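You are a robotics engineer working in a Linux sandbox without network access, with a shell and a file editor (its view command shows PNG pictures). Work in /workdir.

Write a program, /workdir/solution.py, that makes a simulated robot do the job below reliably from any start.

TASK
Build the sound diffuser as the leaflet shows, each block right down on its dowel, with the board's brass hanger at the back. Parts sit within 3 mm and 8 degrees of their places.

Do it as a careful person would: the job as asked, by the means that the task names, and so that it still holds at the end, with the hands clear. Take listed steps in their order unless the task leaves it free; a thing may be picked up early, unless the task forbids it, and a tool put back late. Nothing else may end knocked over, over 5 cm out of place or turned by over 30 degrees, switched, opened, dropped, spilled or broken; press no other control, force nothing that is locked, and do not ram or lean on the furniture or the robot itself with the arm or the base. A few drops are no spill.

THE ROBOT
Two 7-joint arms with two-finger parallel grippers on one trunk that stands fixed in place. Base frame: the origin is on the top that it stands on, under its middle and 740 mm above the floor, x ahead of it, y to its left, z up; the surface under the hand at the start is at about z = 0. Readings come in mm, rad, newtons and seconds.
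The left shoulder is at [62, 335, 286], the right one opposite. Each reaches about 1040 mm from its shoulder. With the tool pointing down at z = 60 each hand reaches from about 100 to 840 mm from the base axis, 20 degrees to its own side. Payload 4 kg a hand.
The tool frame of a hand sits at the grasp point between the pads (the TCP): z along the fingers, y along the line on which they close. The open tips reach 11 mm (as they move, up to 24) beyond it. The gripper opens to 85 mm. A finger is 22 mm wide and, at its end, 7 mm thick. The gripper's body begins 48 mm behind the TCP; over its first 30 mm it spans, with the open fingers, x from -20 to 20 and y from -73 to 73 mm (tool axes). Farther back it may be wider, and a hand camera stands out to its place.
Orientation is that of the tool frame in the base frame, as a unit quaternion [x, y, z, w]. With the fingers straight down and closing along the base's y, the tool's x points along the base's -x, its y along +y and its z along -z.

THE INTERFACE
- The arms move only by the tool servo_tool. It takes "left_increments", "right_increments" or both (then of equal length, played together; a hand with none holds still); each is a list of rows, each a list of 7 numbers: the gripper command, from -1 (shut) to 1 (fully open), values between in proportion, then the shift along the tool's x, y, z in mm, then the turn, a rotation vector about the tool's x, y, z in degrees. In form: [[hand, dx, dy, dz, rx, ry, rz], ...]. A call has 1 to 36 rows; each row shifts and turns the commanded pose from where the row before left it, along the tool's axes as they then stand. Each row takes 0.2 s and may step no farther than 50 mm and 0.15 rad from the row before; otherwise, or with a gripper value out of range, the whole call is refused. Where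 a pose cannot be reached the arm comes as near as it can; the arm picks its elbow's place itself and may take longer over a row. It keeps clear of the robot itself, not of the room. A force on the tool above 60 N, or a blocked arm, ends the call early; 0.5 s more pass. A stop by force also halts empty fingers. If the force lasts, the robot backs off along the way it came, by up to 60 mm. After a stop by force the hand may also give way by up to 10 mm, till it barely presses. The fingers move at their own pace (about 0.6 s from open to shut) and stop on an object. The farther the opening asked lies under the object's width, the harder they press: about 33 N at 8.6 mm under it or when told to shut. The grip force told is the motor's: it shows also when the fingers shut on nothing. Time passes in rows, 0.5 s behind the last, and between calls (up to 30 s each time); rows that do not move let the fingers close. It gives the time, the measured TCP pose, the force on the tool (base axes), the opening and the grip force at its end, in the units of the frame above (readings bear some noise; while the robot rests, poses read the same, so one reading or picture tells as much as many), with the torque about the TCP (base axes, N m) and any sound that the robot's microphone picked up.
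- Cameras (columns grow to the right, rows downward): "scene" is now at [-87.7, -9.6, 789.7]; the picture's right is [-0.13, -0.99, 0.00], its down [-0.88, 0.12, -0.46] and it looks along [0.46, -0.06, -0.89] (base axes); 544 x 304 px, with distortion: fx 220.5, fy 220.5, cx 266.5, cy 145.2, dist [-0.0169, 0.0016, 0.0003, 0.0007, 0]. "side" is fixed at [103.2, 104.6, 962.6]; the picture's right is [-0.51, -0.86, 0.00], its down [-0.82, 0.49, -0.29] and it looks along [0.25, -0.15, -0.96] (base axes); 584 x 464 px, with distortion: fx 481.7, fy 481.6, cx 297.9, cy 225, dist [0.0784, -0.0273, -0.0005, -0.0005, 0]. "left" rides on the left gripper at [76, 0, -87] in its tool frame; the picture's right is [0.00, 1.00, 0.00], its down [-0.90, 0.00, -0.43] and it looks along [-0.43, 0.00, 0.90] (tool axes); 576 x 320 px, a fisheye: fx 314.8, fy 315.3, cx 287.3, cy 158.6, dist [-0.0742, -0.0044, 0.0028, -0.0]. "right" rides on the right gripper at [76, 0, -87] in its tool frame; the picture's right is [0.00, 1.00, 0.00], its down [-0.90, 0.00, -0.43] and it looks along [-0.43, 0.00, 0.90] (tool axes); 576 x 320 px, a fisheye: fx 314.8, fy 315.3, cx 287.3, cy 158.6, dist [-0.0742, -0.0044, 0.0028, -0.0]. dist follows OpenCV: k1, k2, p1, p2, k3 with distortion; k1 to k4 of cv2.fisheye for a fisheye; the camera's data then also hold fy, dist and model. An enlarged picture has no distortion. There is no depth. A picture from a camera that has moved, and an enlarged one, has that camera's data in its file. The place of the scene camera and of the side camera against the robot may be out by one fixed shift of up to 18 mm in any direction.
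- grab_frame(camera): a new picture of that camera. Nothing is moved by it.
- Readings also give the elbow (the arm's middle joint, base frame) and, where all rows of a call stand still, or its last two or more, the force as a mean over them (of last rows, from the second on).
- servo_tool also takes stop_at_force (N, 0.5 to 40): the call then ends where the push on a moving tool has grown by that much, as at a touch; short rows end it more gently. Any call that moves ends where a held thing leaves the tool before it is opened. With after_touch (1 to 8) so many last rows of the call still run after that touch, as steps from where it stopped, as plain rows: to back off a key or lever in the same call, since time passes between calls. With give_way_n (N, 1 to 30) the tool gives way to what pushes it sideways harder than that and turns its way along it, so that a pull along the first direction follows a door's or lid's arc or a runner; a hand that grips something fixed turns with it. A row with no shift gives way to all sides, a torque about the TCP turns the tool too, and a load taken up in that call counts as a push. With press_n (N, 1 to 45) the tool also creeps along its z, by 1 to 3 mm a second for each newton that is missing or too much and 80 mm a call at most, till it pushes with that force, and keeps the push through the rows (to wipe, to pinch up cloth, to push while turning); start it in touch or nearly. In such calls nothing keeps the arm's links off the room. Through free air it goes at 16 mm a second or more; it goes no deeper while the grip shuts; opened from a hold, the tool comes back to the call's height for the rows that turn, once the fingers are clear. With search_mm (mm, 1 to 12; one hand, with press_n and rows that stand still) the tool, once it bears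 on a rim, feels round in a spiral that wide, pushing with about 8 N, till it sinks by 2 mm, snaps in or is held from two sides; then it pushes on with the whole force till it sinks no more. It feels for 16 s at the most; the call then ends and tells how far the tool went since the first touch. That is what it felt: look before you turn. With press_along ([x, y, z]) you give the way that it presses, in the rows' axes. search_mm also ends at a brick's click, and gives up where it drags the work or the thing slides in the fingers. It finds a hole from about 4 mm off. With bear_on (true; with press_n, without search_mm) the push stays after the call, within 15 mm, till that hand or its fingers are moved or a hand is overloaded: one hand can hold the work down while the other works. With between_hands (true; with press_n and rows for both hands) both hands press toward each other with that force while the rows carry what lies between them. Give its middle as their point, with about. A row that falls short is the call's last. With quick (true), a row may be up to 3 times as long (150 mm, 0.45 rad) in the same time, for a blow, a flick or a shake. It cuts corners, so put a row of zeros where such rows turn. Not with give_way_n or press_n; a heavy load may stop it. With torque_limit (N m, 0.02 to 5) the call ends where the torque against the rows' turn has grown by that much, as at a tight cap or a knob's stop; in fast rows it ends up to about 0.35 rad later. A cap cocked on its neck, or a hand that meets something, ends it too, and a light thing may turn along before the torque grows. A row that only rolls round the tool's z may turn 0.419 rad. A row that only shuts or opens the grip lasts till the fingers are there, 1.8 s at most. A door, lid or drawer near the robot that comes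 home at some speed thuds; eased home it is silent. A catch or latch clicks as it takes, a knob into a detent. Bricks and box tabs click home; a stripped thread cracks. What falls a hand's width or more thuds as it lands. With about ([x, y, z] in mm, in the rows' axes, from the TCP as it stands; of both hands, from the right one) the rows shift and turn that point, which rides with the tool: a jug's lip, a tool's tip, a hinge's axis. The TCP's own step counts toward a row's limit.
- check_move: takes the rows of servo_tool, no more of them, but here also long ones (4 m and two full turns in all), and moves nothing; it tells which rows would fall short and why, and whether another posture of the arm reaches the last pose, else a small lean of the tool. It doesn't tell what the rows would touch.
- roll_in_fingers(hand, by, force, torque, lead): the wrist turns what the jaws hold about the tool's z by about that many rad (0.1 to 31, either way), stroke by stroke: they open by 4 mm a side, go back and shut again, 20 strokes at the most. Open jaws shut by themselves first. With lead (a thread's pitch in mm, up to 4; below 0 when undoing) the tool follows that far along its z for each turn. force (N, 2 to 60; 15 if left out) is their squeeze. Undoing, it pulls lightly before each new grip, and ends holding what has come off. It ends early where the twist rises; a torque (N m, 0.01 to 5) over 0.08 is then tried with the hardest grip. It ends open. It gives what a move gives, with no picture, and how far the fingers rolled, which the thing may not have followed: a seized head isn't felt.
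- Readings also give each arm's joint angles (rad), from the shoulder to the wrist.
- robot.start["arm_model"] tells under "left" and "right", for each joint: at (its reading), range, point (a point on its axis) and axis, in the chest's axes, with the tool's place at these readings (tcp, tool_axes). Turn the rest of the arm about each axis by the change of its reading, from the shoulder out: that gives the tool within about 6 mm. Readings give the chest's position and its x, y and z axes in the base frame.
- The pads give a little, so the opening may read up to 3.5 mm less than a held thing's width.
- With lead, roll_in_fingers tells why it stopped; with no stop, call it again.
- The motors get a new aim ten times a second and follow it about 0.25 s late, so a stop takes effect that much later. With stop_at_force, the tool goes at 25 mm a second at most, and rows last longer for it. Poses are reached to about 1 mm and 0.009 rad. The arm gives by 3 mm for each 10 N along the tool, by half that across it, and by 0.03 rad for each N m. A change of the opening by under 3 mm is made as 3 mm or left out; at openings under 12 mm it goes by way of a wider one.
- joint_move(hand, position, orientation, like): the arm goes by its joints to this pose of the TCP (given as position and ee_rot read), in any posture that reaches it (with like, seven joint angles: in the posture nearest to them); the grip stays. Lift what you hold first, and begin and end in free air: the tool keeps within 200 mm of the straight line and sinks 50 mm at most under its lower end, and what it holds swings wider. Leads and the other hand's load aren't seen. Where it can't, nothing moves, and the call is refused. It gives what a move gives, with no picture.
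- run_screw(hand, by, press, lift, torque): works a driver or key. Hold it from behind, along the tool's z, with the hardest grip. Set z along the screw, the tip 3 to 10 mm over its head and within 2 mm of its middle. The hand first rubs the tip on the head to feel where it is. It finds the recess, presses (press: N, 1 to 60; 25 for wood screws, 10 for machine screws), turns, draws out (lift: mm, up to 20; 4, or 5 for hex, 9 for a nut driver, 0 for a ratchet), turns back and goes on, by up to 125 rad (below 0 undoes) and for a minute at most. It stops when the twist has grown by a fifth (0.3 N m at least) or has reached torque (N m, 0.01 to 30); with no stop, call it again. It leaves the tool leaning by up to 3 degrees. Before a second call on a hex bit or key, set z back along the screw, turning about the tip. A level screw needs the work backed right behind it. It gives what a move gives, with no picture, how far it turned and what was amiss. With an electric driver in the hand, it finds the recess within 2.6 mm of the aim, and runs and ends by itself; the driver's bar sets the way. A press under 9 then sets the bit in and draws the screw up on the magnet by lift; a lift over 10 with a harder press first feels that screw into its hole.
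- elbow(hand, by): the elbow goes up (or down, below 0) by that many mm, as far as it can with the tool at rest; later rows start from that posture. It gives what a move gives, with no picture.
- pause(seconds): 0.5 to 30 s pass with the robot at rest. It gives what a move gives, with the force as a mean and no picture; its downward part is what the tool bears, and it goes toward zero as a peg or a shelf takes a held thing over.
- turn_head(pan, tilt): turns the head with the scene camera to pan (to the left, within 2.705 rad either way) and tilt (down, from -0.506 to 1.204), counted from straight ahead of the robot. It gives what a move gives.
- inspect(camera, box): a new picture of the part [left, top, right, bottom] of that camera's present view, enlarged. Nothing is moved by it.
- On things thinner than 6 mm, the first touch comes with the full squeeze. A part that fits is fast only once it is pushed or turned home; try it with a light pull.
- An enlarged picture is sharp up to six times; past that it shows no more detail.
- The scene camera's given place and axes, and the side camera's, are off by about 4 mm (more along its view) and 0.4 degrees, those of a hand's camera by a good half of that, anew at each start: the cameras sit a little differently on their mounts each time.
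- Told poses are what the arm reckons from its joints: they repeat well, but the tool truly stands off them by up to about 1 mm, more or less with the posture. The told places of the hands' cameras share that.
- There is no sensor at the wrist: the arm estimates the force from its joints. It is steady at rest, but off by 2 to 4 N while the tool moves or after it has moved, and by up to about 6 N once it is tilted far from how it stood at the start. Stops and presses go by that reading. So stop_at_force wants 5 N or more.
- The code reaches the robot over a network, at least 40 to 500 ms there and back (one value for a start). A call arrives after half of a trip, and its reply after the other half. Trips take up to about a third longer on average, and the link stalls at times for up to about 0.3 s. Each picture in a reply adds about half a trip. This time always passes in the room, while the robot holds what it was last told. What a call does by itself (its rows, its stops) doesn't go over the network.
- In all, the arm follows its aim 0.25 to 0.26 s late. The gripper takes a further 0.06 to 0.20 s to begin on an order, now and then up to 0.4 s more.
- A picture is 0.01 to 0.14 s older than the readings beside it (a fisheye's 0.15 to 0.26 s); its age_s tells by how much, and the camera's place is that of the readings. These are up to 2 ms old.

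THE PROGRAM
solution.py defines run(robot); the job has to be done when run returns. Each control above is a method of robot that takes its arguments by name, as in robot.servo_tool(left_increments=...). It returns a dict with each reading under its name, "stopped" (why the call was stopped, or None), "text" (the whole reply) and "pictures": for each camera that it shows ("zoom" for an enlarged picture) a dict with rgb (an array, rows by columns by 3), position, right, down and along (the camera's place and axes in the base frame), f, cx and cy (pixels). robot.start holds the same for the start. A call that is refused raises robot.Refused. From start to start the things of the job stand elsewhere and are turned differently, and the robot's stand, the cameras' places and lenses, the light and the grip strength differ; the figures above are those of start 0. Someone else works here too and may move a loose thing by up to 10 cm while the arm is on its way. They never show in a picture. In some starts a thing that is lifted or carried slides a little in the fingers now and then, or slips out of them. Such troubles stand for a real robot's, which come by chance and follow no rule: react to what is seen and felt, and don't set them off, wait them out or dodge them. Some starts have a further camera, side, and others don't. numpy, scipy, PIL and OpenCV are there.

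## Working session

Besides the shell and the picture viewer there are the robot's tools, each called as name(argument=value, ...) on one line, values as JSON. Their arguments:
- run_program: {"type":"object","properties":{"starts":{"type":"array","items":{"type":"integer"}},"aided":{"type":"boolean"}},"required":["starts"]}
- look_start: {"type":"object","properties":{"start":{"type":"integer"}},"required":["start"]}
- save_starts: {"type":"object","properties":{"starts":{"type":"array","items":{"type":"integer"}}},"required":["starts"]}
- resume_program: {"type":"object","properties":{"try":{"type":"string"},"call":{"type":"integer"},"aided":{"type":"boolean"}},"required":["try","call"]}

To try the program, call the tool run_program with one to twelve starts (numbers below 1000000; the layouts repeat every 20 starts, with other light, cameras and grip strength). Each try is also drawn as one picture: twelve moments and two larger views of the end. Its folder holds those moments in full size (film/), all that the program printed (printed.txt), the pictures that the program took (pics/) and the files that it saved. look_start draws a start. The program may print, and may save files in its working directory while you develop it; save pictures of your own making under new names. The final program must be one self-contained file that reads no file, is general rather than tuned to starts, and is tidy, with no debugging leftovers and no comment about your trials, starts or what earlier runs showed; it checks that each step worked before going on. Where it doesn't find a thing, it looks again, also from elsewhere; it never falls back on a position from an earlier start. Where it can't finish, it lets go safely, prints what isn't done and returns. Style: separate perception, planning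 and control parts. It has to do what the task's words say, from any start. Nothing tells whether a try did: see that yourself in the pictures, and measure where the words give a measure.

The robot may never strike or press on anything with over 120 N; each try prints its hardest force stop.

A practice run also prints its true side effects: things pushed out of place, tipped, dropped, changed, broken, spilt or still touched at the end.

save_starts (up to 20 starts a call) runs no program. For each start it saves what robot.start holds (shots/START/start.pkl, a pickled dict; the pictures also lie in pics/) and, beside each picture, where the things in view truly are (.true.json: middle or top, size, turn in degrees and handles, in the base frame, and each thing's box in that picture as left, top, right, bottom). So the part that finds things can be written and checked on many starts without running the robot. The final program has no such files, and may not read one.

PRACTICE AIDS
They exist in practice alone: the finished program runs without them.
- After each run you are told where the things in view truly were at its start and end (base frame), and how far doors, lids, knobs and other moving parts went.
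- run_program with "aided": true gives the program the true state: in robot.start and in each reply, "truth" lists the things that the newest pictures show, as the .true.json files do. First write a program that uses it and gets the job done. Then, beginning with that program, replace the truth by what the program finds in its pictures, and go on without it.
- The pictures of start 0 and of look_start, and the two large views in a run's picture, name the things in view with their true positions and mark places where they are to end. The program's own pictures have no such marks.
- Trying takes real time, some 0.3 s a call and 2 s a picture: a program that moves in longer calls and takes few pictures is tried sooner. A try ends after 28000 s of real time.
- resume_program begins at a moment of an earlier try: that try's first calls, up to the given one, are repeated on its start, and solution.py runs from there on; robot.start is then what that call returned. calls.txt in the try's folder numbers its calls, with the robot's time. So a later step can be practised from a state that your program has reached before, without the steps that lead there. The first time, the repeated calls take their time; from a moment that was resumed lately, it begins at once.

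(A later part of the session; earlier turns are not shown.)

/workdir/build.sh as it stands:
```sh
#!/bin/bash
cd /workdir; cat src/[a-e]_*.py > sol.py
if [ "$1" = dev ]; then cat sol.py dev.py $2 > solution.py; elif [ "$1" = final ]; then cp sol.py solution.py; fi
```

```bash
cd /workdir && tail -n +331 src/c_planning.py; cat src/d_control.py
```

```text
            for aside, elevation, side in itertools.product((0, 0.4, -0.4, 0.7, -0.7), (0.75, 1.0, 0.5, 1.2), sides):
                tool = self.aimed_at(side, end, np.arctan2(normal[1], normal[0]) + aside, elevation)
                eye = end if tool is None else apply(tool, CAMERA_PLACE)
                in_sight = unit(eye - end) @ normal > 0.5 and nearest(np.linspace(end, eye, 60), solids) > 9
                if in_sight and self.route(side, tool):
                    yield side, tool
                    break

    def viewpoints_round(self, xy):
        """An arm, and poses from which its camera sees a place from different sides."""
        options = []
        for side, arm in self.arms.items():
            radius, azimuth = self.bearing(side, xy)
            rolls = np.array([2.3, 0.8, -0.8, -2.3]) * np.copysign(1, self.roll(side, arm.pose))
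            inward, poses = unit(self.site.board[:2, 3] - [100, 0] - xy), []
            for roll in rolls:
                aside = 35 * np.array([np.cos(azimuth + roll), np.sin(azimuth + roll)])
                tries = (self.viewpoint(side, xy + aside + by * inward, self.hover_height() + 45, roll)
                         for by in (0, 35, 70, 105))
                poses += itertools.islice((pose for pose in tries if pose is not None), 1)
            options.append((len(poses) - abs(radius - 450) / 150 - 0.3 * arm.parked, side, poses))
        return max(options, key=lambda option: option[0])[1:]

    def search_viewpoint(self, visited):
        """The arm and pose from which its camera sees the most of what is least well seen; or None."""
        site = self.site
        weights = site.unseen[::3, ::3].flatten()
        spots = np.c_[Ground.XY[::3, ::3].reshape(-1, 2), np.full(len(weights), 10.0)]
        weights *= Box.between([80, site.right_end(), 0], [*site.high + 30, 20]).distance(spots) < 0
        for solid in (site.loose_solids() if site.tumbled else site.solids()) + [TRUNK]:
            weights *= solid.distance(spots) > 20
        options = []
        for side, radius, azimuth, roll in itertools.product(
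                self.arms, (300, 430), np.arange(-1.5, 1.6, 0.3), (0.0, -1.4, 1.4)):
            tool = self.polar(side, radius, azimuth, 250.0, roll)
            middle = apply(tool, [-30, 0, 240])
            if all(np.linalg.norm(middle - other) > 70 for other in visited):
                options.append((weights @ (np.linalg.norm(spots - middle, axis=1) < 170), side, tool, middle))
        for _, side, tool, middle in sorted(options, key=lambda option: -option[0]):
            if self.is_free(side, tool):
                visited.append(middle)
                return side, tool
        return None


class Planner:
    """Chooses what to move next, by which grasp and where to."""

    def __init__(self, site, reach):
        self.site, self.reach = site, reach
        self.failed = []            # transfers that did not work
        self.waiting = None         # the transfer whose obstacles are being cleared

    def next_transfer(self):
        """Blocks that rest on other things or are being dug out come first, then the kind that is due."""
        site, waiting = self.site, self.waiting
        urgent = [block for block in site.loose
                  if not block.flat or (waiting and np.abs(block.xy - waiting.block.xy).max() < 12)]
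        due = sorted(site.blocks(site.next_kind()), key=lambda block: -block.pose[2, 2])
        standing = [block for block in due if block.standing]
        fallen = [block for block in due if not block.standing]
        first = itertools.chain(*map(self.ways_on, sorted(urgent, key=lambda block: -block.pose[2, 3])))
        then = itertools.chain(*map(self.ways_on, fallen), map(self.to_board, [standing] if standing else []),
                               *map(self.ways_on, standing))
        transfer = first_easy(map(self.first_step, first)) or first_easy(map(self.first_step, then))
        self.waiting = transfer and transfer.serves
        return transfer

    def ways_on(self, block):
        """Yields transfers that take a block nearer to its place, the longest stride first."""
        if block.kind == self.site.next_kind():
            yield block.pose[2, 2] > 0.7 and self.to_board([block])
            yield self.to_handy_place(block, lying=False)
        if not block.standing:
            yield self.to_table(block, lying=False)
            yield self.to_handy_place(block, lying=True)
        if not block.flat or block.pose[2, 2] < -0.5:
            yield self.to_table(block, lying=True)

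    def first_step(self, transfer, waiting=()):
        """The transfer itself, or one that takes an obstacle out of its way; or None."""
        if not transfer or not transfer.obstacles:
            return transfer
        waiting += (transfer,)
        moving = [other.block.pose for other in waiting]
        for block in transfer.obstacles if len(waiting) < 3 else []:
            if not any(np.allclose(block.pose, pose) for pose in moving):
                for lying in [False] if block.pose[2, 2] > 0.9 else [False, True]:
                    step = self.first_step(self.to_table(block, lying, waiting), waiting)
                    if step:
                        return replace(step, cost=max(step.cost, transfer.cost), serves=transfer)
        return None

    def takes(self, side, block, grasp):
        """Yields the first half of each transfer that an arm can begin with this grasp."""
        site, reach = self.site, self.reach
        others, ample = site.all_blocks(but=block), 12.0 if block.standing else 6.0
        width = span(block.kind, grasp)
        for turned in QUARTER_TURNS:
            tool, best = block.pose @ turned @ grasp, None
            lever = np.linalg.norm(apply(tool, [0, 0, 15])[:2] - block.xy)
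            for opening, cost in ((width + NARROW, 1.5 + lever / 40), (width + WIDE, lever / 40)):
                cost += reach.pose_cost(side, tool, opening, [board_box(site.board)] + site.dowels(block.xy), ample)
                if cost == np.inf:
                    break
                points, radii = reach.taken_up(side, tool, opening)
                gaps = distances(points, [other.box for other in others], radii, ample)
                hits = [other for other, room in zip(others, gaps) if room <= ample / 4]
                cost += tightness(gaps[gaps > ample / 4].min(initial=ample), ample)
                cost += sum(UNSEATING if other.cell else EXTRA_TRANSFER for other in hits)
                if best is None or cost < best.cost:
                    best = Transfer(cost, side, block, turned @ grasp, opening, sorted(hits, key=lambda b: -b.top))
            if best:
                yield best

    def puts(self, side, kind, grasp, goals, solids):
        """Yields the cost, cell and tool's pose, in the goal's frame, for each way to a (cell, pose)."""
        site, opening = self.site, span(kind, grasp) + NARROW
        for (cell, goal), turned in itertools.product(goals, QUARTER_TURNS):
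            tool = site.frame_of(cell) @ goal @ turned @ grasp
            cost = self.reach.pose_cost(side, tool, opening, solids, 5.0 if cell else 10.0)
            if cost < np.inf:
                blind = max(board_box(site.board, 600).distance(apply(tool, [75, 0, 0])), 0) if cell else 0
                yield cost + blind / 30, cell, goal @ turned @ grasp, self.reach.kinematics[side].posture(tool)

    def transfers(self, blocks, goals, grasps):
        """Every feasible way to take one of the blocks to one of the goals."""
        solids = self.site.solids(but=blocks[0] if len(blocks) == 1 else None) + self.site.dowels()
        options = []
        for (side, arm), grasp in itertools.product(self.reach.arms.items(), grasps):
            if not any(tilt(goal @ turned @ grasp) < 1.1 for _, goal in goals[:1] for turned in QUARTER_TURNS):
                continue
            takes = [take for block in blocks for take in self.takes(side, block, grasp)]
            puts = list(self.puts(side, blocks[0].kind, grasp, goals, solids)) if takes else []
            for take in takes:
                start = arm.kinematics.posture(take.block.pose @ take.grasp)
                for cost, cell, tool, end in puts:
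                    travel = np.abs(start - arm.joints).max() + np.abs(end - start).max()
                    option = replace(take, cell=cell, goal=tool @ inverse(take.grasp))
                    option.cost += cost + 0.3 * travel + 2 * arm.parked
                    option.cost += 3 * sum(option.likeness(old) for old in self.failed)
                    options.append(option)
        return options

    def to_board(self, blocks):
        """The transfer to begin with, such that the other blocks, all of a kind, still find their cells."""
        site, kind = self.site, blocks[0].kind
        others = site.loose_solids(but=blocks[0] if len(blocks) == 1 else None)
        shaft = Box.between([-WIDTH / 2, -WIDTH / 2, BOARD_TOP], [WIDTH / 2, WIDTH / 2, 200]).surface(10)
        cells = [cell for cell in site.open_cells(kind)
                 if nearest(apply(site.board @ shift(*cell_xy(cell)), shaft), others) > 0]
        goals = [(cell, seat(cell, kind)) for cell in cells]
        costs, best, chosen = np.full((len(blocks), len(cells)), 1e3), {}, []
        for lean in np.radians([0, 10, 20, 30, 40]):
            for option in self.transfers(blocks, goals, [grasp_pose(kind, a) for a in {lean, -lean}]):
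                pair = blocks.index(option.block), cells.index(option.cell)
                if option.cost < costs[pair]:
                    costs[pair], best[pair] = option.cost, option
            chosen = [best[pair] for pair in zip(*linear_sum_assignment(costs)) if pair in best]
            if chosen and len(chosen) == min(costs.shape) and cheapest(chosen).cost < 6 + 3 * lean:
                break
        return cheapest([option for option in chosen if not option.obstacles and option.cost < AWKWARD] or chosen)

    def table_goals(self, block, lying, waiting=()):
        """Poses for a block at a few roomy places on the table, out of the way of waiting transfers."""
        site = self.site
        spots = Ground.XY[::4, ::4].reshape(-1, 2)
        spots = spots[((spots > [130, site.low[1] + 30]) & (spots < site.high - 50)).all(axis=1)]
        points = np.c_[spots, np.full(len(spots), 10.0)]
        from_feet = cdist(spots, [arm.shoulder[:2] for arm in self.reach.kinematics.values()]).min(axis=1)
        room = np.min([from_feet - 70] + [box.distance(points) for box in site.solids(but=block) + [TRUNK]], axis=0)
        for other in waiting:
            for pose in (other.block.pose, site.frame_of(other.cell) @ other.goal):
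                balls, radii = self.reach.taken_up(other.side, pose @ other.grasp, other.opening)
                low = balls[:, 2] - radii < HEIGHT[block.kind] + 12
                room = np.minimum(room, (cdist(spots, balls[low, :2]) - radii[low]).min(axis=1, initial=FAR))
        merit = (np.minimum(room, 80) + 0.3 * np.minimum(from_feet, 290)
                 - 0.05 * np.linalg.norm(spots - block.xy, axis=1))
        merit[room < 12 + np.hypot(WIDTH, HEIGHT[block.kind] if lying else WIDTH) / 2] = -FAR
        rest = shift(z=WIDTH / 2) @ turn("y", QUARTER) if lying else shift(z=HEIGHT[block.kind] / 2)
        goals = []
        for _ in range(10):
            if merit.max() > -FAR:
                spot = spots[merit.argmax()]
                merit[np.linalg.norm(spots - spot, axis=1) < 70] = -FAR
                goals += [(None, planar(*spot, k * np.pi / 4) @ rest) for k in range(8 if lying else 2)]
        return goals

    def to_table(self, block, lying, waiting=()):
        options = self.transfers([block], self.table_goals(block, lying, waiting), all_round_grasps(block.kind))
        return cheapest([option for option in options if not any(t.block in option.obstacles for t in waiting)])

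    def to_handy_place(self, block, lying):
        """Sets a block down where the next transfer, which stands it up or seats it, is easy."""
        kind, by_goal = block.kind, {}
        for option in self.transfers([block], self.table_goals(block, lying), all_round_grasps(kind)):
            goal = option.goal
            key = np.round(np.r_[goal[:3, 3], 9 * goal[:3, 2], 9 * np.abs(goal[0, :3]).sum()])
            by_goal.setdefault(tuple(key), []).append(option)
        firsts = {Block(kind, first.goal): first for first in map(cheapest, by_goal.values())}
        if not firsts:
            return None
        site = copy.copy(self.site)
        site.loose = [other for other in site.loose if other is not block]
        if lying:
            goals, grasps = self.table_goals(block, lying=False), righting_grasps(kind)
        else:
            goals = [(cell, seat(cell, kind)) for cell in site.open_cells(kind)]
            grasps = [grasp_pose(kind, lean) for lean in np.radians([0, -20, 20])]
        seconds = Planner(site, self.reach).transfers(list(firsts), goals, grasps)
        best = min(seconds, key=lambda second: second.cost + firsts[second.block].cost, default=None)
        return best and replace(firsts[best.block], cost=np.hypot(firsts[best.block].cost, best.cost))

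    def unloading(self, arm):
        """A few poses, at different places, in which the block in an arm's fingers can be set down."""
        block, places = Block(arm.load.kind, arm.pose @ arm.load.pose), {}
        for lying in (False, True):
            goals = self.table_goals(block, lying)
            puts = self.puts(arm.side, block.kind, inverse(arm.load.pose), goals, self.site.solids())
            for _, _, tool, _ in sorted(puts, key=lambda put: put[0]):
                goal = tool @ arm.load.pose
                places.setdefault(tuple(np.round(goal[:2, 3])), goal)
        return list(places.values())[:3]

    def board_place(self):
        """A pose for the board with the hanger at the back, near its present one and clear of the blocks."""
        site = self.site
        solids = site.loose_solids() + self.reach.surroundings()

        def merit(offset):
            room = nearest(BOARD_OUTLINE + np.r_[site.board[:2, 3] + offset, 0], solids, within=18.0)
            return room - 0.12 * np.linalg.norm(offset)

        offset = max(itertools.product(np.arange(-48, 49, 6.0), repeat=2), key=merit)
        return shift(*site.board[:2, 3] + offset)

    def can_slew_board(self, goal):
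        """Whether the board gets to the goal without being lifted over anything."""
        site = self.site
        way = np.linspace(*(np.r_[pose[:2, 3], yaw_of(pose)] for pose in (site.board, goal)), 20)
        return nearest(np.vstack([apply(planar(*place), BOARD_OUTLINE) for place in way]), site.loose_solids()) > 4

    def board_turn(self, goal):
        """The arm, its grasp on the two middle dowels, and the board's poses in the air; or None."""
        site, reach = self.site, self.reach
        if self.can_slew_board(goal):
            stations = [raised(site.board, 4), raised(goal, 4)]
        else:
            rise, sweep = reach.carry_height() + 6, np.hypot(*BOARD_SIZE[:2]) / 2
            spot = min(goal[0, 3], site.high[0] + 20 - sweep), goal[1, 3]
            stations = [raised(site.board, rise), planar(*spot, yaw_of(site.board), rise),
                        planar(*spot, 0, rise), raised(goal, rise)]
        options = []
        for side, heading in itertools.product(reach.kinematics, (QUARTER, -QUARTER)):
            grasp = tool_down(0, 0, BOARD_GRIP_Z, heading)
            cost = sum(reach.pose_cost(side, pose @ grasp, BOARD_OPENING, site.loose_solids(), 12.0)
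                       for pose in (site.board, goal))
            postures = [reach.kinematics[side].posture(pose @ grasp, margin=0.1) for pose in stations]
            if cost < np.inf and all(posture is not None for posture in postures):
                options.append((cost + np.abs(np.diff(postures, axis=0)).max(axis=1).sum(), side, grasp))
        return (*min(options, key=lambda option: option[0])[1:], stations) if options else None


# ======================================================================================
# Control
# ======================================================================================

TOUCH = 8.0                 # N
HAND_WINDOW = [110, 0, 466, 320]


class Setback(Exception):
    """A step did not work; it is worth looking again and trying anew."""


class Body:
    """The robot with its latest readings and its cameras."""

    def __init__(self, robot):
        self.robot = robot
        self.readings = robot.start
        self.arms = {side: Arm(self, side) for side in OTHER}
        self.calibration = Calibration()
        self.head = None

    def call(self, control, **arguments):
        try:
            self.readings = getattr(self.robot, control)(**arguments)
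        except self.robot.Refused as refusal:
            raise Setback(f"{control} was refused: {refusal}") from refusal
        return self.readings["stopped"]

    def face_table(self):
        self.call("turn_head", pan=0.0, tilt=1.05)
        self.call("pause", seconds=0.5)
        self.head = self.robot.grab_frame(camera="scene")["pictures"]["scene"]

    def look(self, camera, window=HAND_WINDOW):
        picture = self.robot.inspect(camera=camera, box=[int(v) for v in window])["pictures"]["zoom"]
        boxes = [Box.between([-45, -28, 0], [35, 28, 320])]
        for arm in self.arms.values():
            boxes += [box.moved(arm.pose) for box in hand_boxes(arm.opening)
                      if arm.side != camera or box.pose[0, 3] < 30]
            boxes += [Box.along(start, end, 0.75 * radius, 0.75 * radius)
                      for start, end, radius in arm.kinematics.links(arm.joints)]
        return View(picture, camera, self.calibration.mounts[camera], boxes)

    def look_from_head(self, points):
        """An enlarged picture that holds all these points."""
        head = self.head
        local = (np.array(points) - head["position"]) @ np.c_[head["right"], head["down"], head["along"]]
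        uv = head["f"] * local[:, :2] / local[:, 2:] + [head["cx"], head["cy"]]
        uv = np.clip(uv, 0, head["rgb"].shape[1::-1])
        return self.look("scene", [*uv.min(axis=0), *uv.max(axis=0)])


class Arm:
    def __init__(self, body, side):
        self.body, self.side = body, side
        self.kinematics = Kinematics(body.readings["arm_model"][side], body.readings["chest position"])
        self.aim = self.pose[:3, :3]        # the commanded axes, along which rows count
        self.grip = 1.0
        self.parked = False
        self.load = None                    # the block in the fingers, in the tool's frame

    def reading(self, name):
        return np.array(self.body.readings[f"{self.side}_{name}"], float)

    @property
    def pose(self):
        return make_pose(self.reading("position"), Rotation.from_quat(self.reading("ee_rot")).as_matrix())

    @property
    def joints(self):
        return self.reading("joint angles")

    @property
    def opening(self):
        return float(self.reading("opening"))

    def holds(self, width):
        return self.grip < -0.99 and width - 4 < self.opening < width + 2.5

    @property
    def laden(self):
        return self.load is not None and self.holds(self.load.extent[1])

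    def play(self, steps, **options):
        rows = [[self.grip, *map(float, step)] for step in steps]
        return self.body.call("servo_tool", **{f"{self.side}_increments": rows}, **options)

    def open(self, width):
        if abs(self.grip - (width / 42.5 - 1)) > 0.01:
            self.grip = float(width / 42.5 - 1)
            self.play(np.zeros((2, 6)))

    def shut(self):
        self.open(0.0)

    def release(self):
        self.open(self.load.extent[1] + NARROW)
        self.load = None

    def swing(self, pose):
        """Goes to a pose by the joints, with the elbow up."""
        posture = self.kinematics.posture(pose, margin=0.0)
        if posture is None:
            raise Setback("a pose is out of reach")
        order = dict(hand=self.side, position=pose[:3, 3].tolist(), like=posture.tolist(),
                     orientation=Rotation.from_matrix(pose[:3, :3]).as_quat().tolist())
        try:
            stopped = self.body.call("joint_move", **order)
        except Setback:
            count = 1 + min(int(np.abs(posture - self.joints).max() / 0.25), 11)
            for part in np.array_split(np.linspace(self.joints, posture, 2 * count + 1)[1:], 2):
                self.slide(*(self.kinematics.forward(joints)[2] for joints in part))
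            return
        self.aim = (self.pose if stopped else pose)[:3, :3]
        self.check_arrival(pose, stopped)

    def slide(self, *poses, pace=25.0):
        """Goes through poses in straight lines, `pace` mm a row."""
        self.check_arrival(poses[-1], self._follow(poses, pace))

    def feel(self, *poses, pace=25.0, force=TOUCH):
        """Goes through poses in straight lines until the tool meets something."""
        self._follow(poses, pace, stop_at_force=float(force + 3 * tilt(self.pose)))

    def _follow(self, poses, pace, **options):
        start, aim, steps = self.pose, self.aim, []
        offset = start[:3, :3].T @ aim
        for a, b in zip((start,) + poses, poses):
            distance, angle = gap(a, b)
            count = min(int(max(distance / pace, angle / 0.1)) + 1, 36 // len(poses))
            spin = Rotation.from_matrix(aim.T @ b[:3, :3] @ offset).as_rotvec() / count
            for _ in range(count):
                steps.append(np.r_[aim.T @ (b[:3, 3] - a[:3, 3]) / count, np.degrees(spin)])
                aim = aim @ Rotation.from_rotvec(spin).as_matrix()
        stopped = self.play(steps, **options)
        self.aim = aim if gap(self.pose, poses[-1])[1] < 0.03 else self.pose[:3, :3]
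        return stopped

    def check_arrival(self, pose, stopped):
        if gap(self.pose, pose)[0] > 10:
            raise Setback(f"the {self.side} arm did not arrive ({stopped or 'it fell short'})")
```

```bash
cd /workdir && cat src/e_job.py
```

```text
# ======================================================================================
# The job
# ======================================================================================

MOST_STEPS = 90
MOST_SETBACKS = 9           # without another block being seated
HOME_WITHIN = 1.5           # a block this near to the board's face is right down
IN_THE_MOUTH = DOWEL_TOP - BOARD_TOP - 0.8      # below this height the dowel has entered the hole


class Mover:
    """Takes the arms through free air, one at a time."""

    def __init__(self, arms, reach):
        self.arms, self.reach = arms, reach

    def go(self, side, pose):
        self.park(OTHER[side])
        self._travel(self.arms[side], pose)

    def park(self, *sides):
        for side in sides or self.arms:
            arm = self.arms[side]
            pose = self.reach.parking(side, self.reach.roll(side, arm.pose))
            if not arm.parked or gap(arm.pose, pose)[0] > 15:
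                self._travel(arm, pose)
                arm.parked = True

    def _travel(self, arm, pose):
        stations = self.reach.route(arm.side, pose)
        if stations is None:
            raise Setback(f"the {arm.side} arm has no free way")
        arm.parked = False
        for station in stations:
            arm.swing(station)

    def withdraw(self, arm):
        if gap(self.reach.aloft(arm.pose, arm.load), arm.pose)[0] > 3:
            clear = backed_off(arm.pose)
            arm.slide(clear, self.reach.aloft(clear, arm.load))


class Surveyor:
    """Takes the cameras to where they are needed and keeps the site up to date."""

    def __init__(self, body, site, reach, mover):
        self.body, self.site, self.reach, self.mover = body, site, reach, mover
        self.surveyed = False

    def survey(self):
        self.mover.park()
        self.body.face_table()
        self.body.calibration = Calibration()
        votes = self.find_bare_board() + self.calibrate_hand("right")
        self.look_over_table()
        self.read_leaflet()
        self.look_over_table()
        votes += self.calibrate_hand("left")
        if abs(votes) < 0.5:
            raise Setback("the board's hanger was not found")
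        if votes < 0:
            self.site.board = self.site.board @ turn("z", np.pi)
        self.surveyed = True
        self.search_table()

    def look_from(self, side, pose):
        self.mover.go(side, pose)
        self.body.arms[side].open(85)
        return self.body.look(side)

    def find_bare_board(self):
        """Finds the board from the head; gives a vote for the hanger's end."""
        for y in (-150, 150, -400):
            view = self.body.look_from_head([[120, y + 350, 0], [120, y - 350, 0], [560, y, 0]])
            rough, match = locate_board(view, {}, [], LEVEL)
            if match > 0.65:
                view = self.body.look_from_head(Box(rough, np.array([150, 150, 0])).corners())
                rough, match = locate_board(view, {}, [], LEVEL)
            if match > 0.65:
                self.site.board = self.body.calibration.add(view, rough)
                return hanger_vote(view, self.site.board)
        raise Setback("the board was not found")

    def calibrate_hand(self, side):
        """Shows the bare board to a hand's camera from three sides; gives votes for the hanger's end."""
        site, votes = self.site, []
        sense = np.copysign(1, self.reach.roll(side, self.body.arms[side].pose))
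        for roll, z in ((2.0, 200), (0.5, 150), (-1.0, 170)):
            pose = self.reach.viewpoint(side, site.board[:2, 3], z, sense * roll)
            if pose is None:
                continue
            view = self.look_from(side, pose)
            rough, match = fit_board(view, site.board, {}, [], LEVEL) if votes else (None, 0.0)
            if match < 0.7:
                rough, match = locate_board(view, {}, [], LEVEL)
            if abs(wrap(yaw_of(rough) - yaw_of(site.board))) > QUARTER:
                rough = rough @ turn("z", np.pi)
            if match > 0.65:
                site.board = self.body.calibration.add(view, rough)
                votes.append(hanger_vote(view, site.board))
        return sum(votes)

    def read_leaflet(self):
        self.mover.park()
        for aside, half_width in ((0, 240), (-100, 170), (100, 170), (-300, 240), (300, 240)):
            y = self.site.board[1, 3] + aside
            plan = read_plan(self.body.look_from_head(
                [[520, y + half_width, 40], [520, y - half_width, 40], [690, y, 330]]))
            if plan:
                self.site.plan = plan
                return
        raise Setback("the leaflet could not be read")

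    def look_over_table(self):
        """Looks for the blocks and the table's end from the head, with both arms parked."""
        site = self.site
        self.mover.park()
        y = site.board[1, 3]
        for left, right in ((y + 30, y - 490), (y + 400, y - 120)):
            view = self.body.look_from_head([[60, left, 0], [60, right, 0], [540, y, 110]])
            if site.wall is None:
                site.wall = find_table_end(view, min(y - 250, site.low[1]))
            site.take_in(view)

    def look_again(self):
        """Finds everything anew after something unforeseen."""
        site = self.site
        self.mover.park()
        view = self.body.look_from_head(Box(site.board, np.array([220, 240, 0])).corners())
        if not site.refit_board(view):
            site.doubts.append(site.board[:2, 3])
        elif not site.seated and hanger_vote(view, site.board) < -0.2:
            site.board = site.board @ turn("z", np.pi)
        site.unseen[:] = 1
        self.look_over_table()
        self.search_table()

    def search_table(self):
        """Looks closely at doubtful places, then at what is least well seen while blocks lack."""
        site, visited = self.site, []
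        for _ in range(12):
            places = site.doubts + [block.xy for block in site.loose if not block.sure]
            if places:
                self.examine(places[0])
                continue
            found = any(map(site.lacking, KINDS)) and self.reach.search_viewpoint(visited)
            if not found:
                return
            if site.tumbled:
                self.examine(visited[-1][:2])
            else:
                site.take_in(self.look_from(*found))

    def examine(self, xy):
        """Looks at a place from several sides."""
        site = self.site
        side, poses = self.reach.viewpoints_round(xy)
        views = [self.look_from(side, pose) for pose in poses]
        self.mover.park()
        views.append(self.body.look_from_head(Box(shift(*xy, 60), np.array([130, 170, 60])).corners()))
        if np.linalg.norm(xy - site.board[:2, 3]) < 120:
            site.refit_board(views[0])
        for block in site.scrutinise(views, xy):
            self.tell_ends(block, views)

    def tell_ends(self, block, views):
        """Turns a block's frame away from its hole, after a look at its ends if need be."""
        solids = self.site.solids(but=block) + self.site.dowels()
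        votes, viewpoints = ends_vote(views, block, solids), self.reach.viewpoints_of_ends(block)
        while abs(votes) < 0.7 and (viewpoint := next(viewpoints, None)):
            view = self.look_from(*viewpoint)
            fit, _ = Scrutiny(views + [view], block.kind, solids).fit(block.pose, ON_TABLE, 0.5)
            votes += 1.5 * ends_vote([view], fit, solids)
        if votes + 0.01 * block.pose[2, 2] < 0:
            block.pose = block.pose @ END_OVER_END


class Job:
    def __init__(self, robot):
        self.body = Body(robot)
        self.arms = self.body.arms
        self.site = Site()
        self.reach = Reach(self.site, self.arms)
        self.planner = Planner(self.site, self.reach)
        self.mover = Mover(self.arms, self.reach)
        self.surveyor = Surveyor(self.body, self.site, self.reach, self.mover)

    def run(self):
        setbacks, upset, most_seated = 0, False, 0
        for _ in range(MOST_STEPS):
            try:
                if upset:
                    self.free_hands()
                if not self.surveyor.surveyed:
                    self.surveyor.survey()
                elif upset:
                    self.surveyor.look_again()
                upset = False
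                if self.step():
                    return
                if len(self.site.seated) > most_seated:
                    setbacks, most_seated = 0, len(self.site.seated)
            except Setback as setback:
                setbacks, upset = setbacks + 1, True
                if setbacks > MOST_SETBACKS:
                    raise
                print(f"Looking again: {setback}.")
        raise Setback("it takes too many steps")

    def step(self):
        """Does the next thing that the leaflet asks for; tells whether the diffuser is finished."""
        site, planner = self.site, self.planner
        askew = 0 if site.seated else np.degrees(abs(yaw_of(site.board)))
        if askew > 12 or (askew > 5 and planner.can_slew_board(planner.board_place())):
            self.turn_board()
        elif site.next_kind():
            self.move_a_block()
        else:
            self.surveyor.examine(site.board[:2, 3])
            return site.next_kind() is None
        return False

    def turn_board(self):
        """Lifts the board by its two middle dowels and turns the hanger to the back."""
        site, goal = self.site, self.planner.board_place()
        way = self.planner.board_turn(goal)
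        if way is None:
            raise Setback("the board can't be turned")
        side, grasp, stations = way
        arm, planned = self.arms[side], site.board
        self.mover.go(side, self.reach.aloft(planned @ grasp))
        arm.open(BOARD_OPENING)
        if not site.refit_board(self.body.look(side)) or gap(site.board, planned)[0] > 5:
            raise Setback("the board is not where it was")
        self.grip(arm, site.board @ grasp, DOWEL_PITCH + 2 * DOWEL_RADIUS)
        tumbled, site.tumbled = site.tumbled, True
        arm.slide(stations[0] @ grasp, pace=10)
        for station in stations[1:]:
            if not is_near(arm.pose, station @ grasp, 4, 0.05):
                arm.swing(station @ grasp)
        arm.feel(raised(goal @ grasp, -3), force=TOUCH + 3)
        if arm.pose[2, 3] > BOARD_GRIP_Z + 11:
            raise Setback("the board did not come down on the table")
        arm.open(BOARD_OPENING)
        site.board, site.tumbled = goal, tumbled
        self.mover.withdraw(arm)
        view = self.body.look(side)
        if not site.refit_board(view) or hanger_vote(view, site.board) < -0.2:
            raise Setback("the board does not lie as it was put")

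    def move_a_block(self):
        transfer, kind = self.planner.next_transfer(), self.site.next_kind()
        if transfer is None:
            self.site.tumbled = True
            raise Setback(f"no {kind} block is in reach" if self.site.blocks(kind) else f"a {kind} block is missing")
        if not transfer.block.sure:
            self.surveyor.examine(transfer.block.xy)
            return
        arm = self.arms[transfer.side]
        self.planner.failed.append(transfer)
        self.pick(arm, transfer)
        if transfer.cell:
            self.insert(arm, transfer.cell, transfer.goal)
        else:
            self.set_down(arm, transfer.goal)
        self.planner.failed.pop()

    def grip(self, arm, tool, width):
        arm.feel(at_height(backed_off(tool), arm.pose[2, 3]), backed_off(tool), tool)
        if not is_near(arm.pose, tool, 3, 0.07):
            raise Setback("the hand met something on its way down")
        opening = arm.opening
        arm.shut()
        if not arm.holds(width):
            arm.open(opening)
            raise Setback("the fingers did not close on the part")

    def pick(self, arm, transfer):
        block = transfer.block
        self.mover.go(arm.side, self.reach.aloft(raised(backed_off(block.pose @ transfer.grasp), 15)))
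        arm.open(transfer.opening)
        self.confirm(transfer, self.body.look(arm.side))
        block.sure = False
        self.grip(arm, block.pose @ transfer.grasp, span(block.kind, transfer.grasp))
        self.site.note_taken(block)
        arm.load = Block(block.kind, inverse(transfer.grasp))
        arm.load.pose[[0, 2], 3] = (inverse(arm.pose) @ block.pose)[[0, 2], 3]
        arm.slide(raised(arm.pose, 8), self.reach.aloft(raised(arm.pose, 20), arm.load))
        self.check_load(arm)

    def confirm(self, transfer, view):
        """Measures the block once more from above, and sees that the hand still has room."""
        site, block = self.site, transfer.block
        planned = block.pose
        if block.cell:
            site.refit_board(view)
            block.pose = site.seated_block(block.cell).pose
            return
        there = site.refit(view, block, anew=True)
        block.sure = there or (there is None and block.grain < 1.5)
        site.take_in(view)
        hand = apply(block.pose @ transfer.grasp, hand_points(transfer.opening))
        if not block.sure or gap(block.pose, planned)[0] > 15 or nearest(hand, site.solids(but=block)) < 0.5:
            raise Setback("the blocks do not stand where they did")
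        if site.tumbled and ends_vote([view], block, site.solids(but=block)) < -0.7:
            block.pose = block.pose @ END_OVER_END
            raise Setback("a block has its hole at the other end")

    @staticmethod
    def check_load(arm):
        if not arm.laden:
            raise Setback("a block slipped out of the fingers")

    def sight_load(self, arm):
        """Measures how the block sits in the fingers; gives the picture."""
        self.check_load(arm)
        view = self.body.look(arm.side)
        held = held_pose(view, Block(arm.load.kind, arm.pose @ arm.load.pose), arm.pose)
        arm.load.pose = inverse(arm.pose) @ held.pose
        return view

    def line_up(self, arm, goal):
        """Brings the held block over its dowel; gives the tool's pose for the block right down."""
        site = self.site
        home = site.board @ goal @ inverse(arm.load.pose)
        for look in range(3):
            if not is_near(arm.pose, at_height(home, arm.pose[2, 3]), 12, 0.15):
                self.mover.go(arm.side, self.reach.aloft(home, arm.load))
            elif look:
                break
            view = self.sight_load(arm)
            if not site.refit_board(view, [arm.load.box.moved(arm.pose)]):
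                raise Setback("the board is not where it was")
            home = site.board @ goal @ inverse(arm.load.pose)
        return home

    def insert(self, arm, cell, goal):
        """Puts the held block on its dowel; where it catches, measures again and tries round about."""
        for radius, pecks in ((0.0, 0), (1.5, 4), (2.8, 6)):
            home = self.line_up(arm, goal)
            offsets = [shift(radius * np.cos(a), radius * np.sin(a))
                       for a in np.linspace(0, 2 * np.pi, pecks, endpoint=False) + np.pi / 4]
            if any(self.push_home(arm, offset @ home) for offset in [np.eye(4)] + offsets):
                self.release_in(arm, cell)
                return
            arm.slide(self.reach.aloft(arm.pose, arm.load))
        self.site.doubts.append(arm.pose[:2, 3])
        raise Setback("a block did not go down on its dowel")

    def push_home(self, arm, home):
        """Lowers the block till it bears; unless it is right down, lifts it off again by a little."""
        def proud():
            self.check_load(arm)
            return arm.pose[2, 3] - home[2, 3]

        arm.feel(at_height(home, arm.pose[2, 3]), raised(home, -3))
        if HOME_WITHIN < proud() < IN_THE_MOUTH:
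            arm.feel(raised(arm.pose, -proud() - 3), pace=2.0, force=2 * TOUCH)
        if proud() <= HOME_WITHIN:
            return True
        arm.slide(raised(arm.pose, 5))
        return False

    def release_in(self, arm, cell):
        """Lets go of a block on its dowel and sees that it stays there."""
        site = self.site
        arm.release()
        site.note_seated(cell)
        arm.slide(raised(arm.pose, 8), self.reach.aloft(raised(arm.pose, 60)))
        view = self.body.look(arm.side)
        if not site.refit_board(view) or not site.check_seat([view], cell):
            site.note_fall(site.seated_block(cell).xy)
            raise Setback("a block does not seem to sit right")

    def set_down(self, arm, goal):
        self.mover.go(arm.side, self.reach.aloft(goal @ inverse(arm.load.pose), arm.load))
        self.sight_load(arm)
        tool = goal @ inverse(arm.load.pose)
        arm.feel(at_height(tool, arm.pose[2, 3]), raised(tool, -1.5))
        self.check_load(arm)
        if arm.pose[2, 3] > tool[2, 3] + 15:
            self.site.doubts.append(goal[:2, 3])
            raise Setback("a block met something on its way down")
        block = Block(arm.load.kind, goal, grain=1.0)
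        block.sure = block.standing
        self.site.loose.append(block)
        arm.release()
        self.mover.withdraw(arm)

    def free_hands(self):
        """Sets down whatever is still held and takes the hands up out of the way."""
        for arm in self.arms.values():
            if arm.laden:
                self.unload(arm)
            if arm.grip < -0.99 and arm.opening > 25:
                self.let_go(arm)
            if arm.load:
                arm.load = None
                self.site.note_fall(arm.pose[:2, 3])
            self.mover.withdraw(arm)

    def unload(self, arm):
        for goal in self.planner.unloading(arm):
            try:
                self.mover.withdraw(arm)
                self.set_down(arm, goal)
            except Setback as setback:
                print(f"The block could not be set down: {setback}.")
            if not arm.laden:
                return

    @staticmethod
    def let_go(arm):
        """Lowers what the fingers hold till it bears, and opens them."""
        arm.feel(at_height(arm.pose, fingertip(arm.opening) + 5), force=TOUCH + 3)
        arm.open(min(arm.opening + 10, 85))

    def give_up(self, reason):
        try:
            self.free_hands()
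            self.mover.park()
        except Setback as setback:
            print(f"The hands could not be taken clear: {setback}.")
        print(f"The diffuser is not finished: {reason}.")
        for kind in KINDS:
            for row, column in self.site.open_cells(kind):
                print(f"Not fitted: the {kind} block in row {row + 1} from the hanger, column {column + 1}.")


def run(robot):
    job = Job(robot)
    try:
        job.run()
    except Setback as reason:
        job.give_up(reason)
    else:
        print("The diffuser is built.")
```

```bash
cd /workdir && ./build.sh final && python -c "import solution" && wc -l solution.py && grep -n "open(" solution.py | head -20
```

```text
2285 solution.py
1793:    def open(self, width):
1799:        self.open(0.0)
1802:        self.open(self.load.extent[1] + NARROW)
1916:        self.body.arms[side].open(85)
2080:        arm.open(BOARD_OPENING)
2092:        arm.open(BOARD_OPENING)
2123:            arm.open(opening)
2129:        arm.open(transfer.opening)
2264:        arm.open(min(arm.opening + 10, 85))
```

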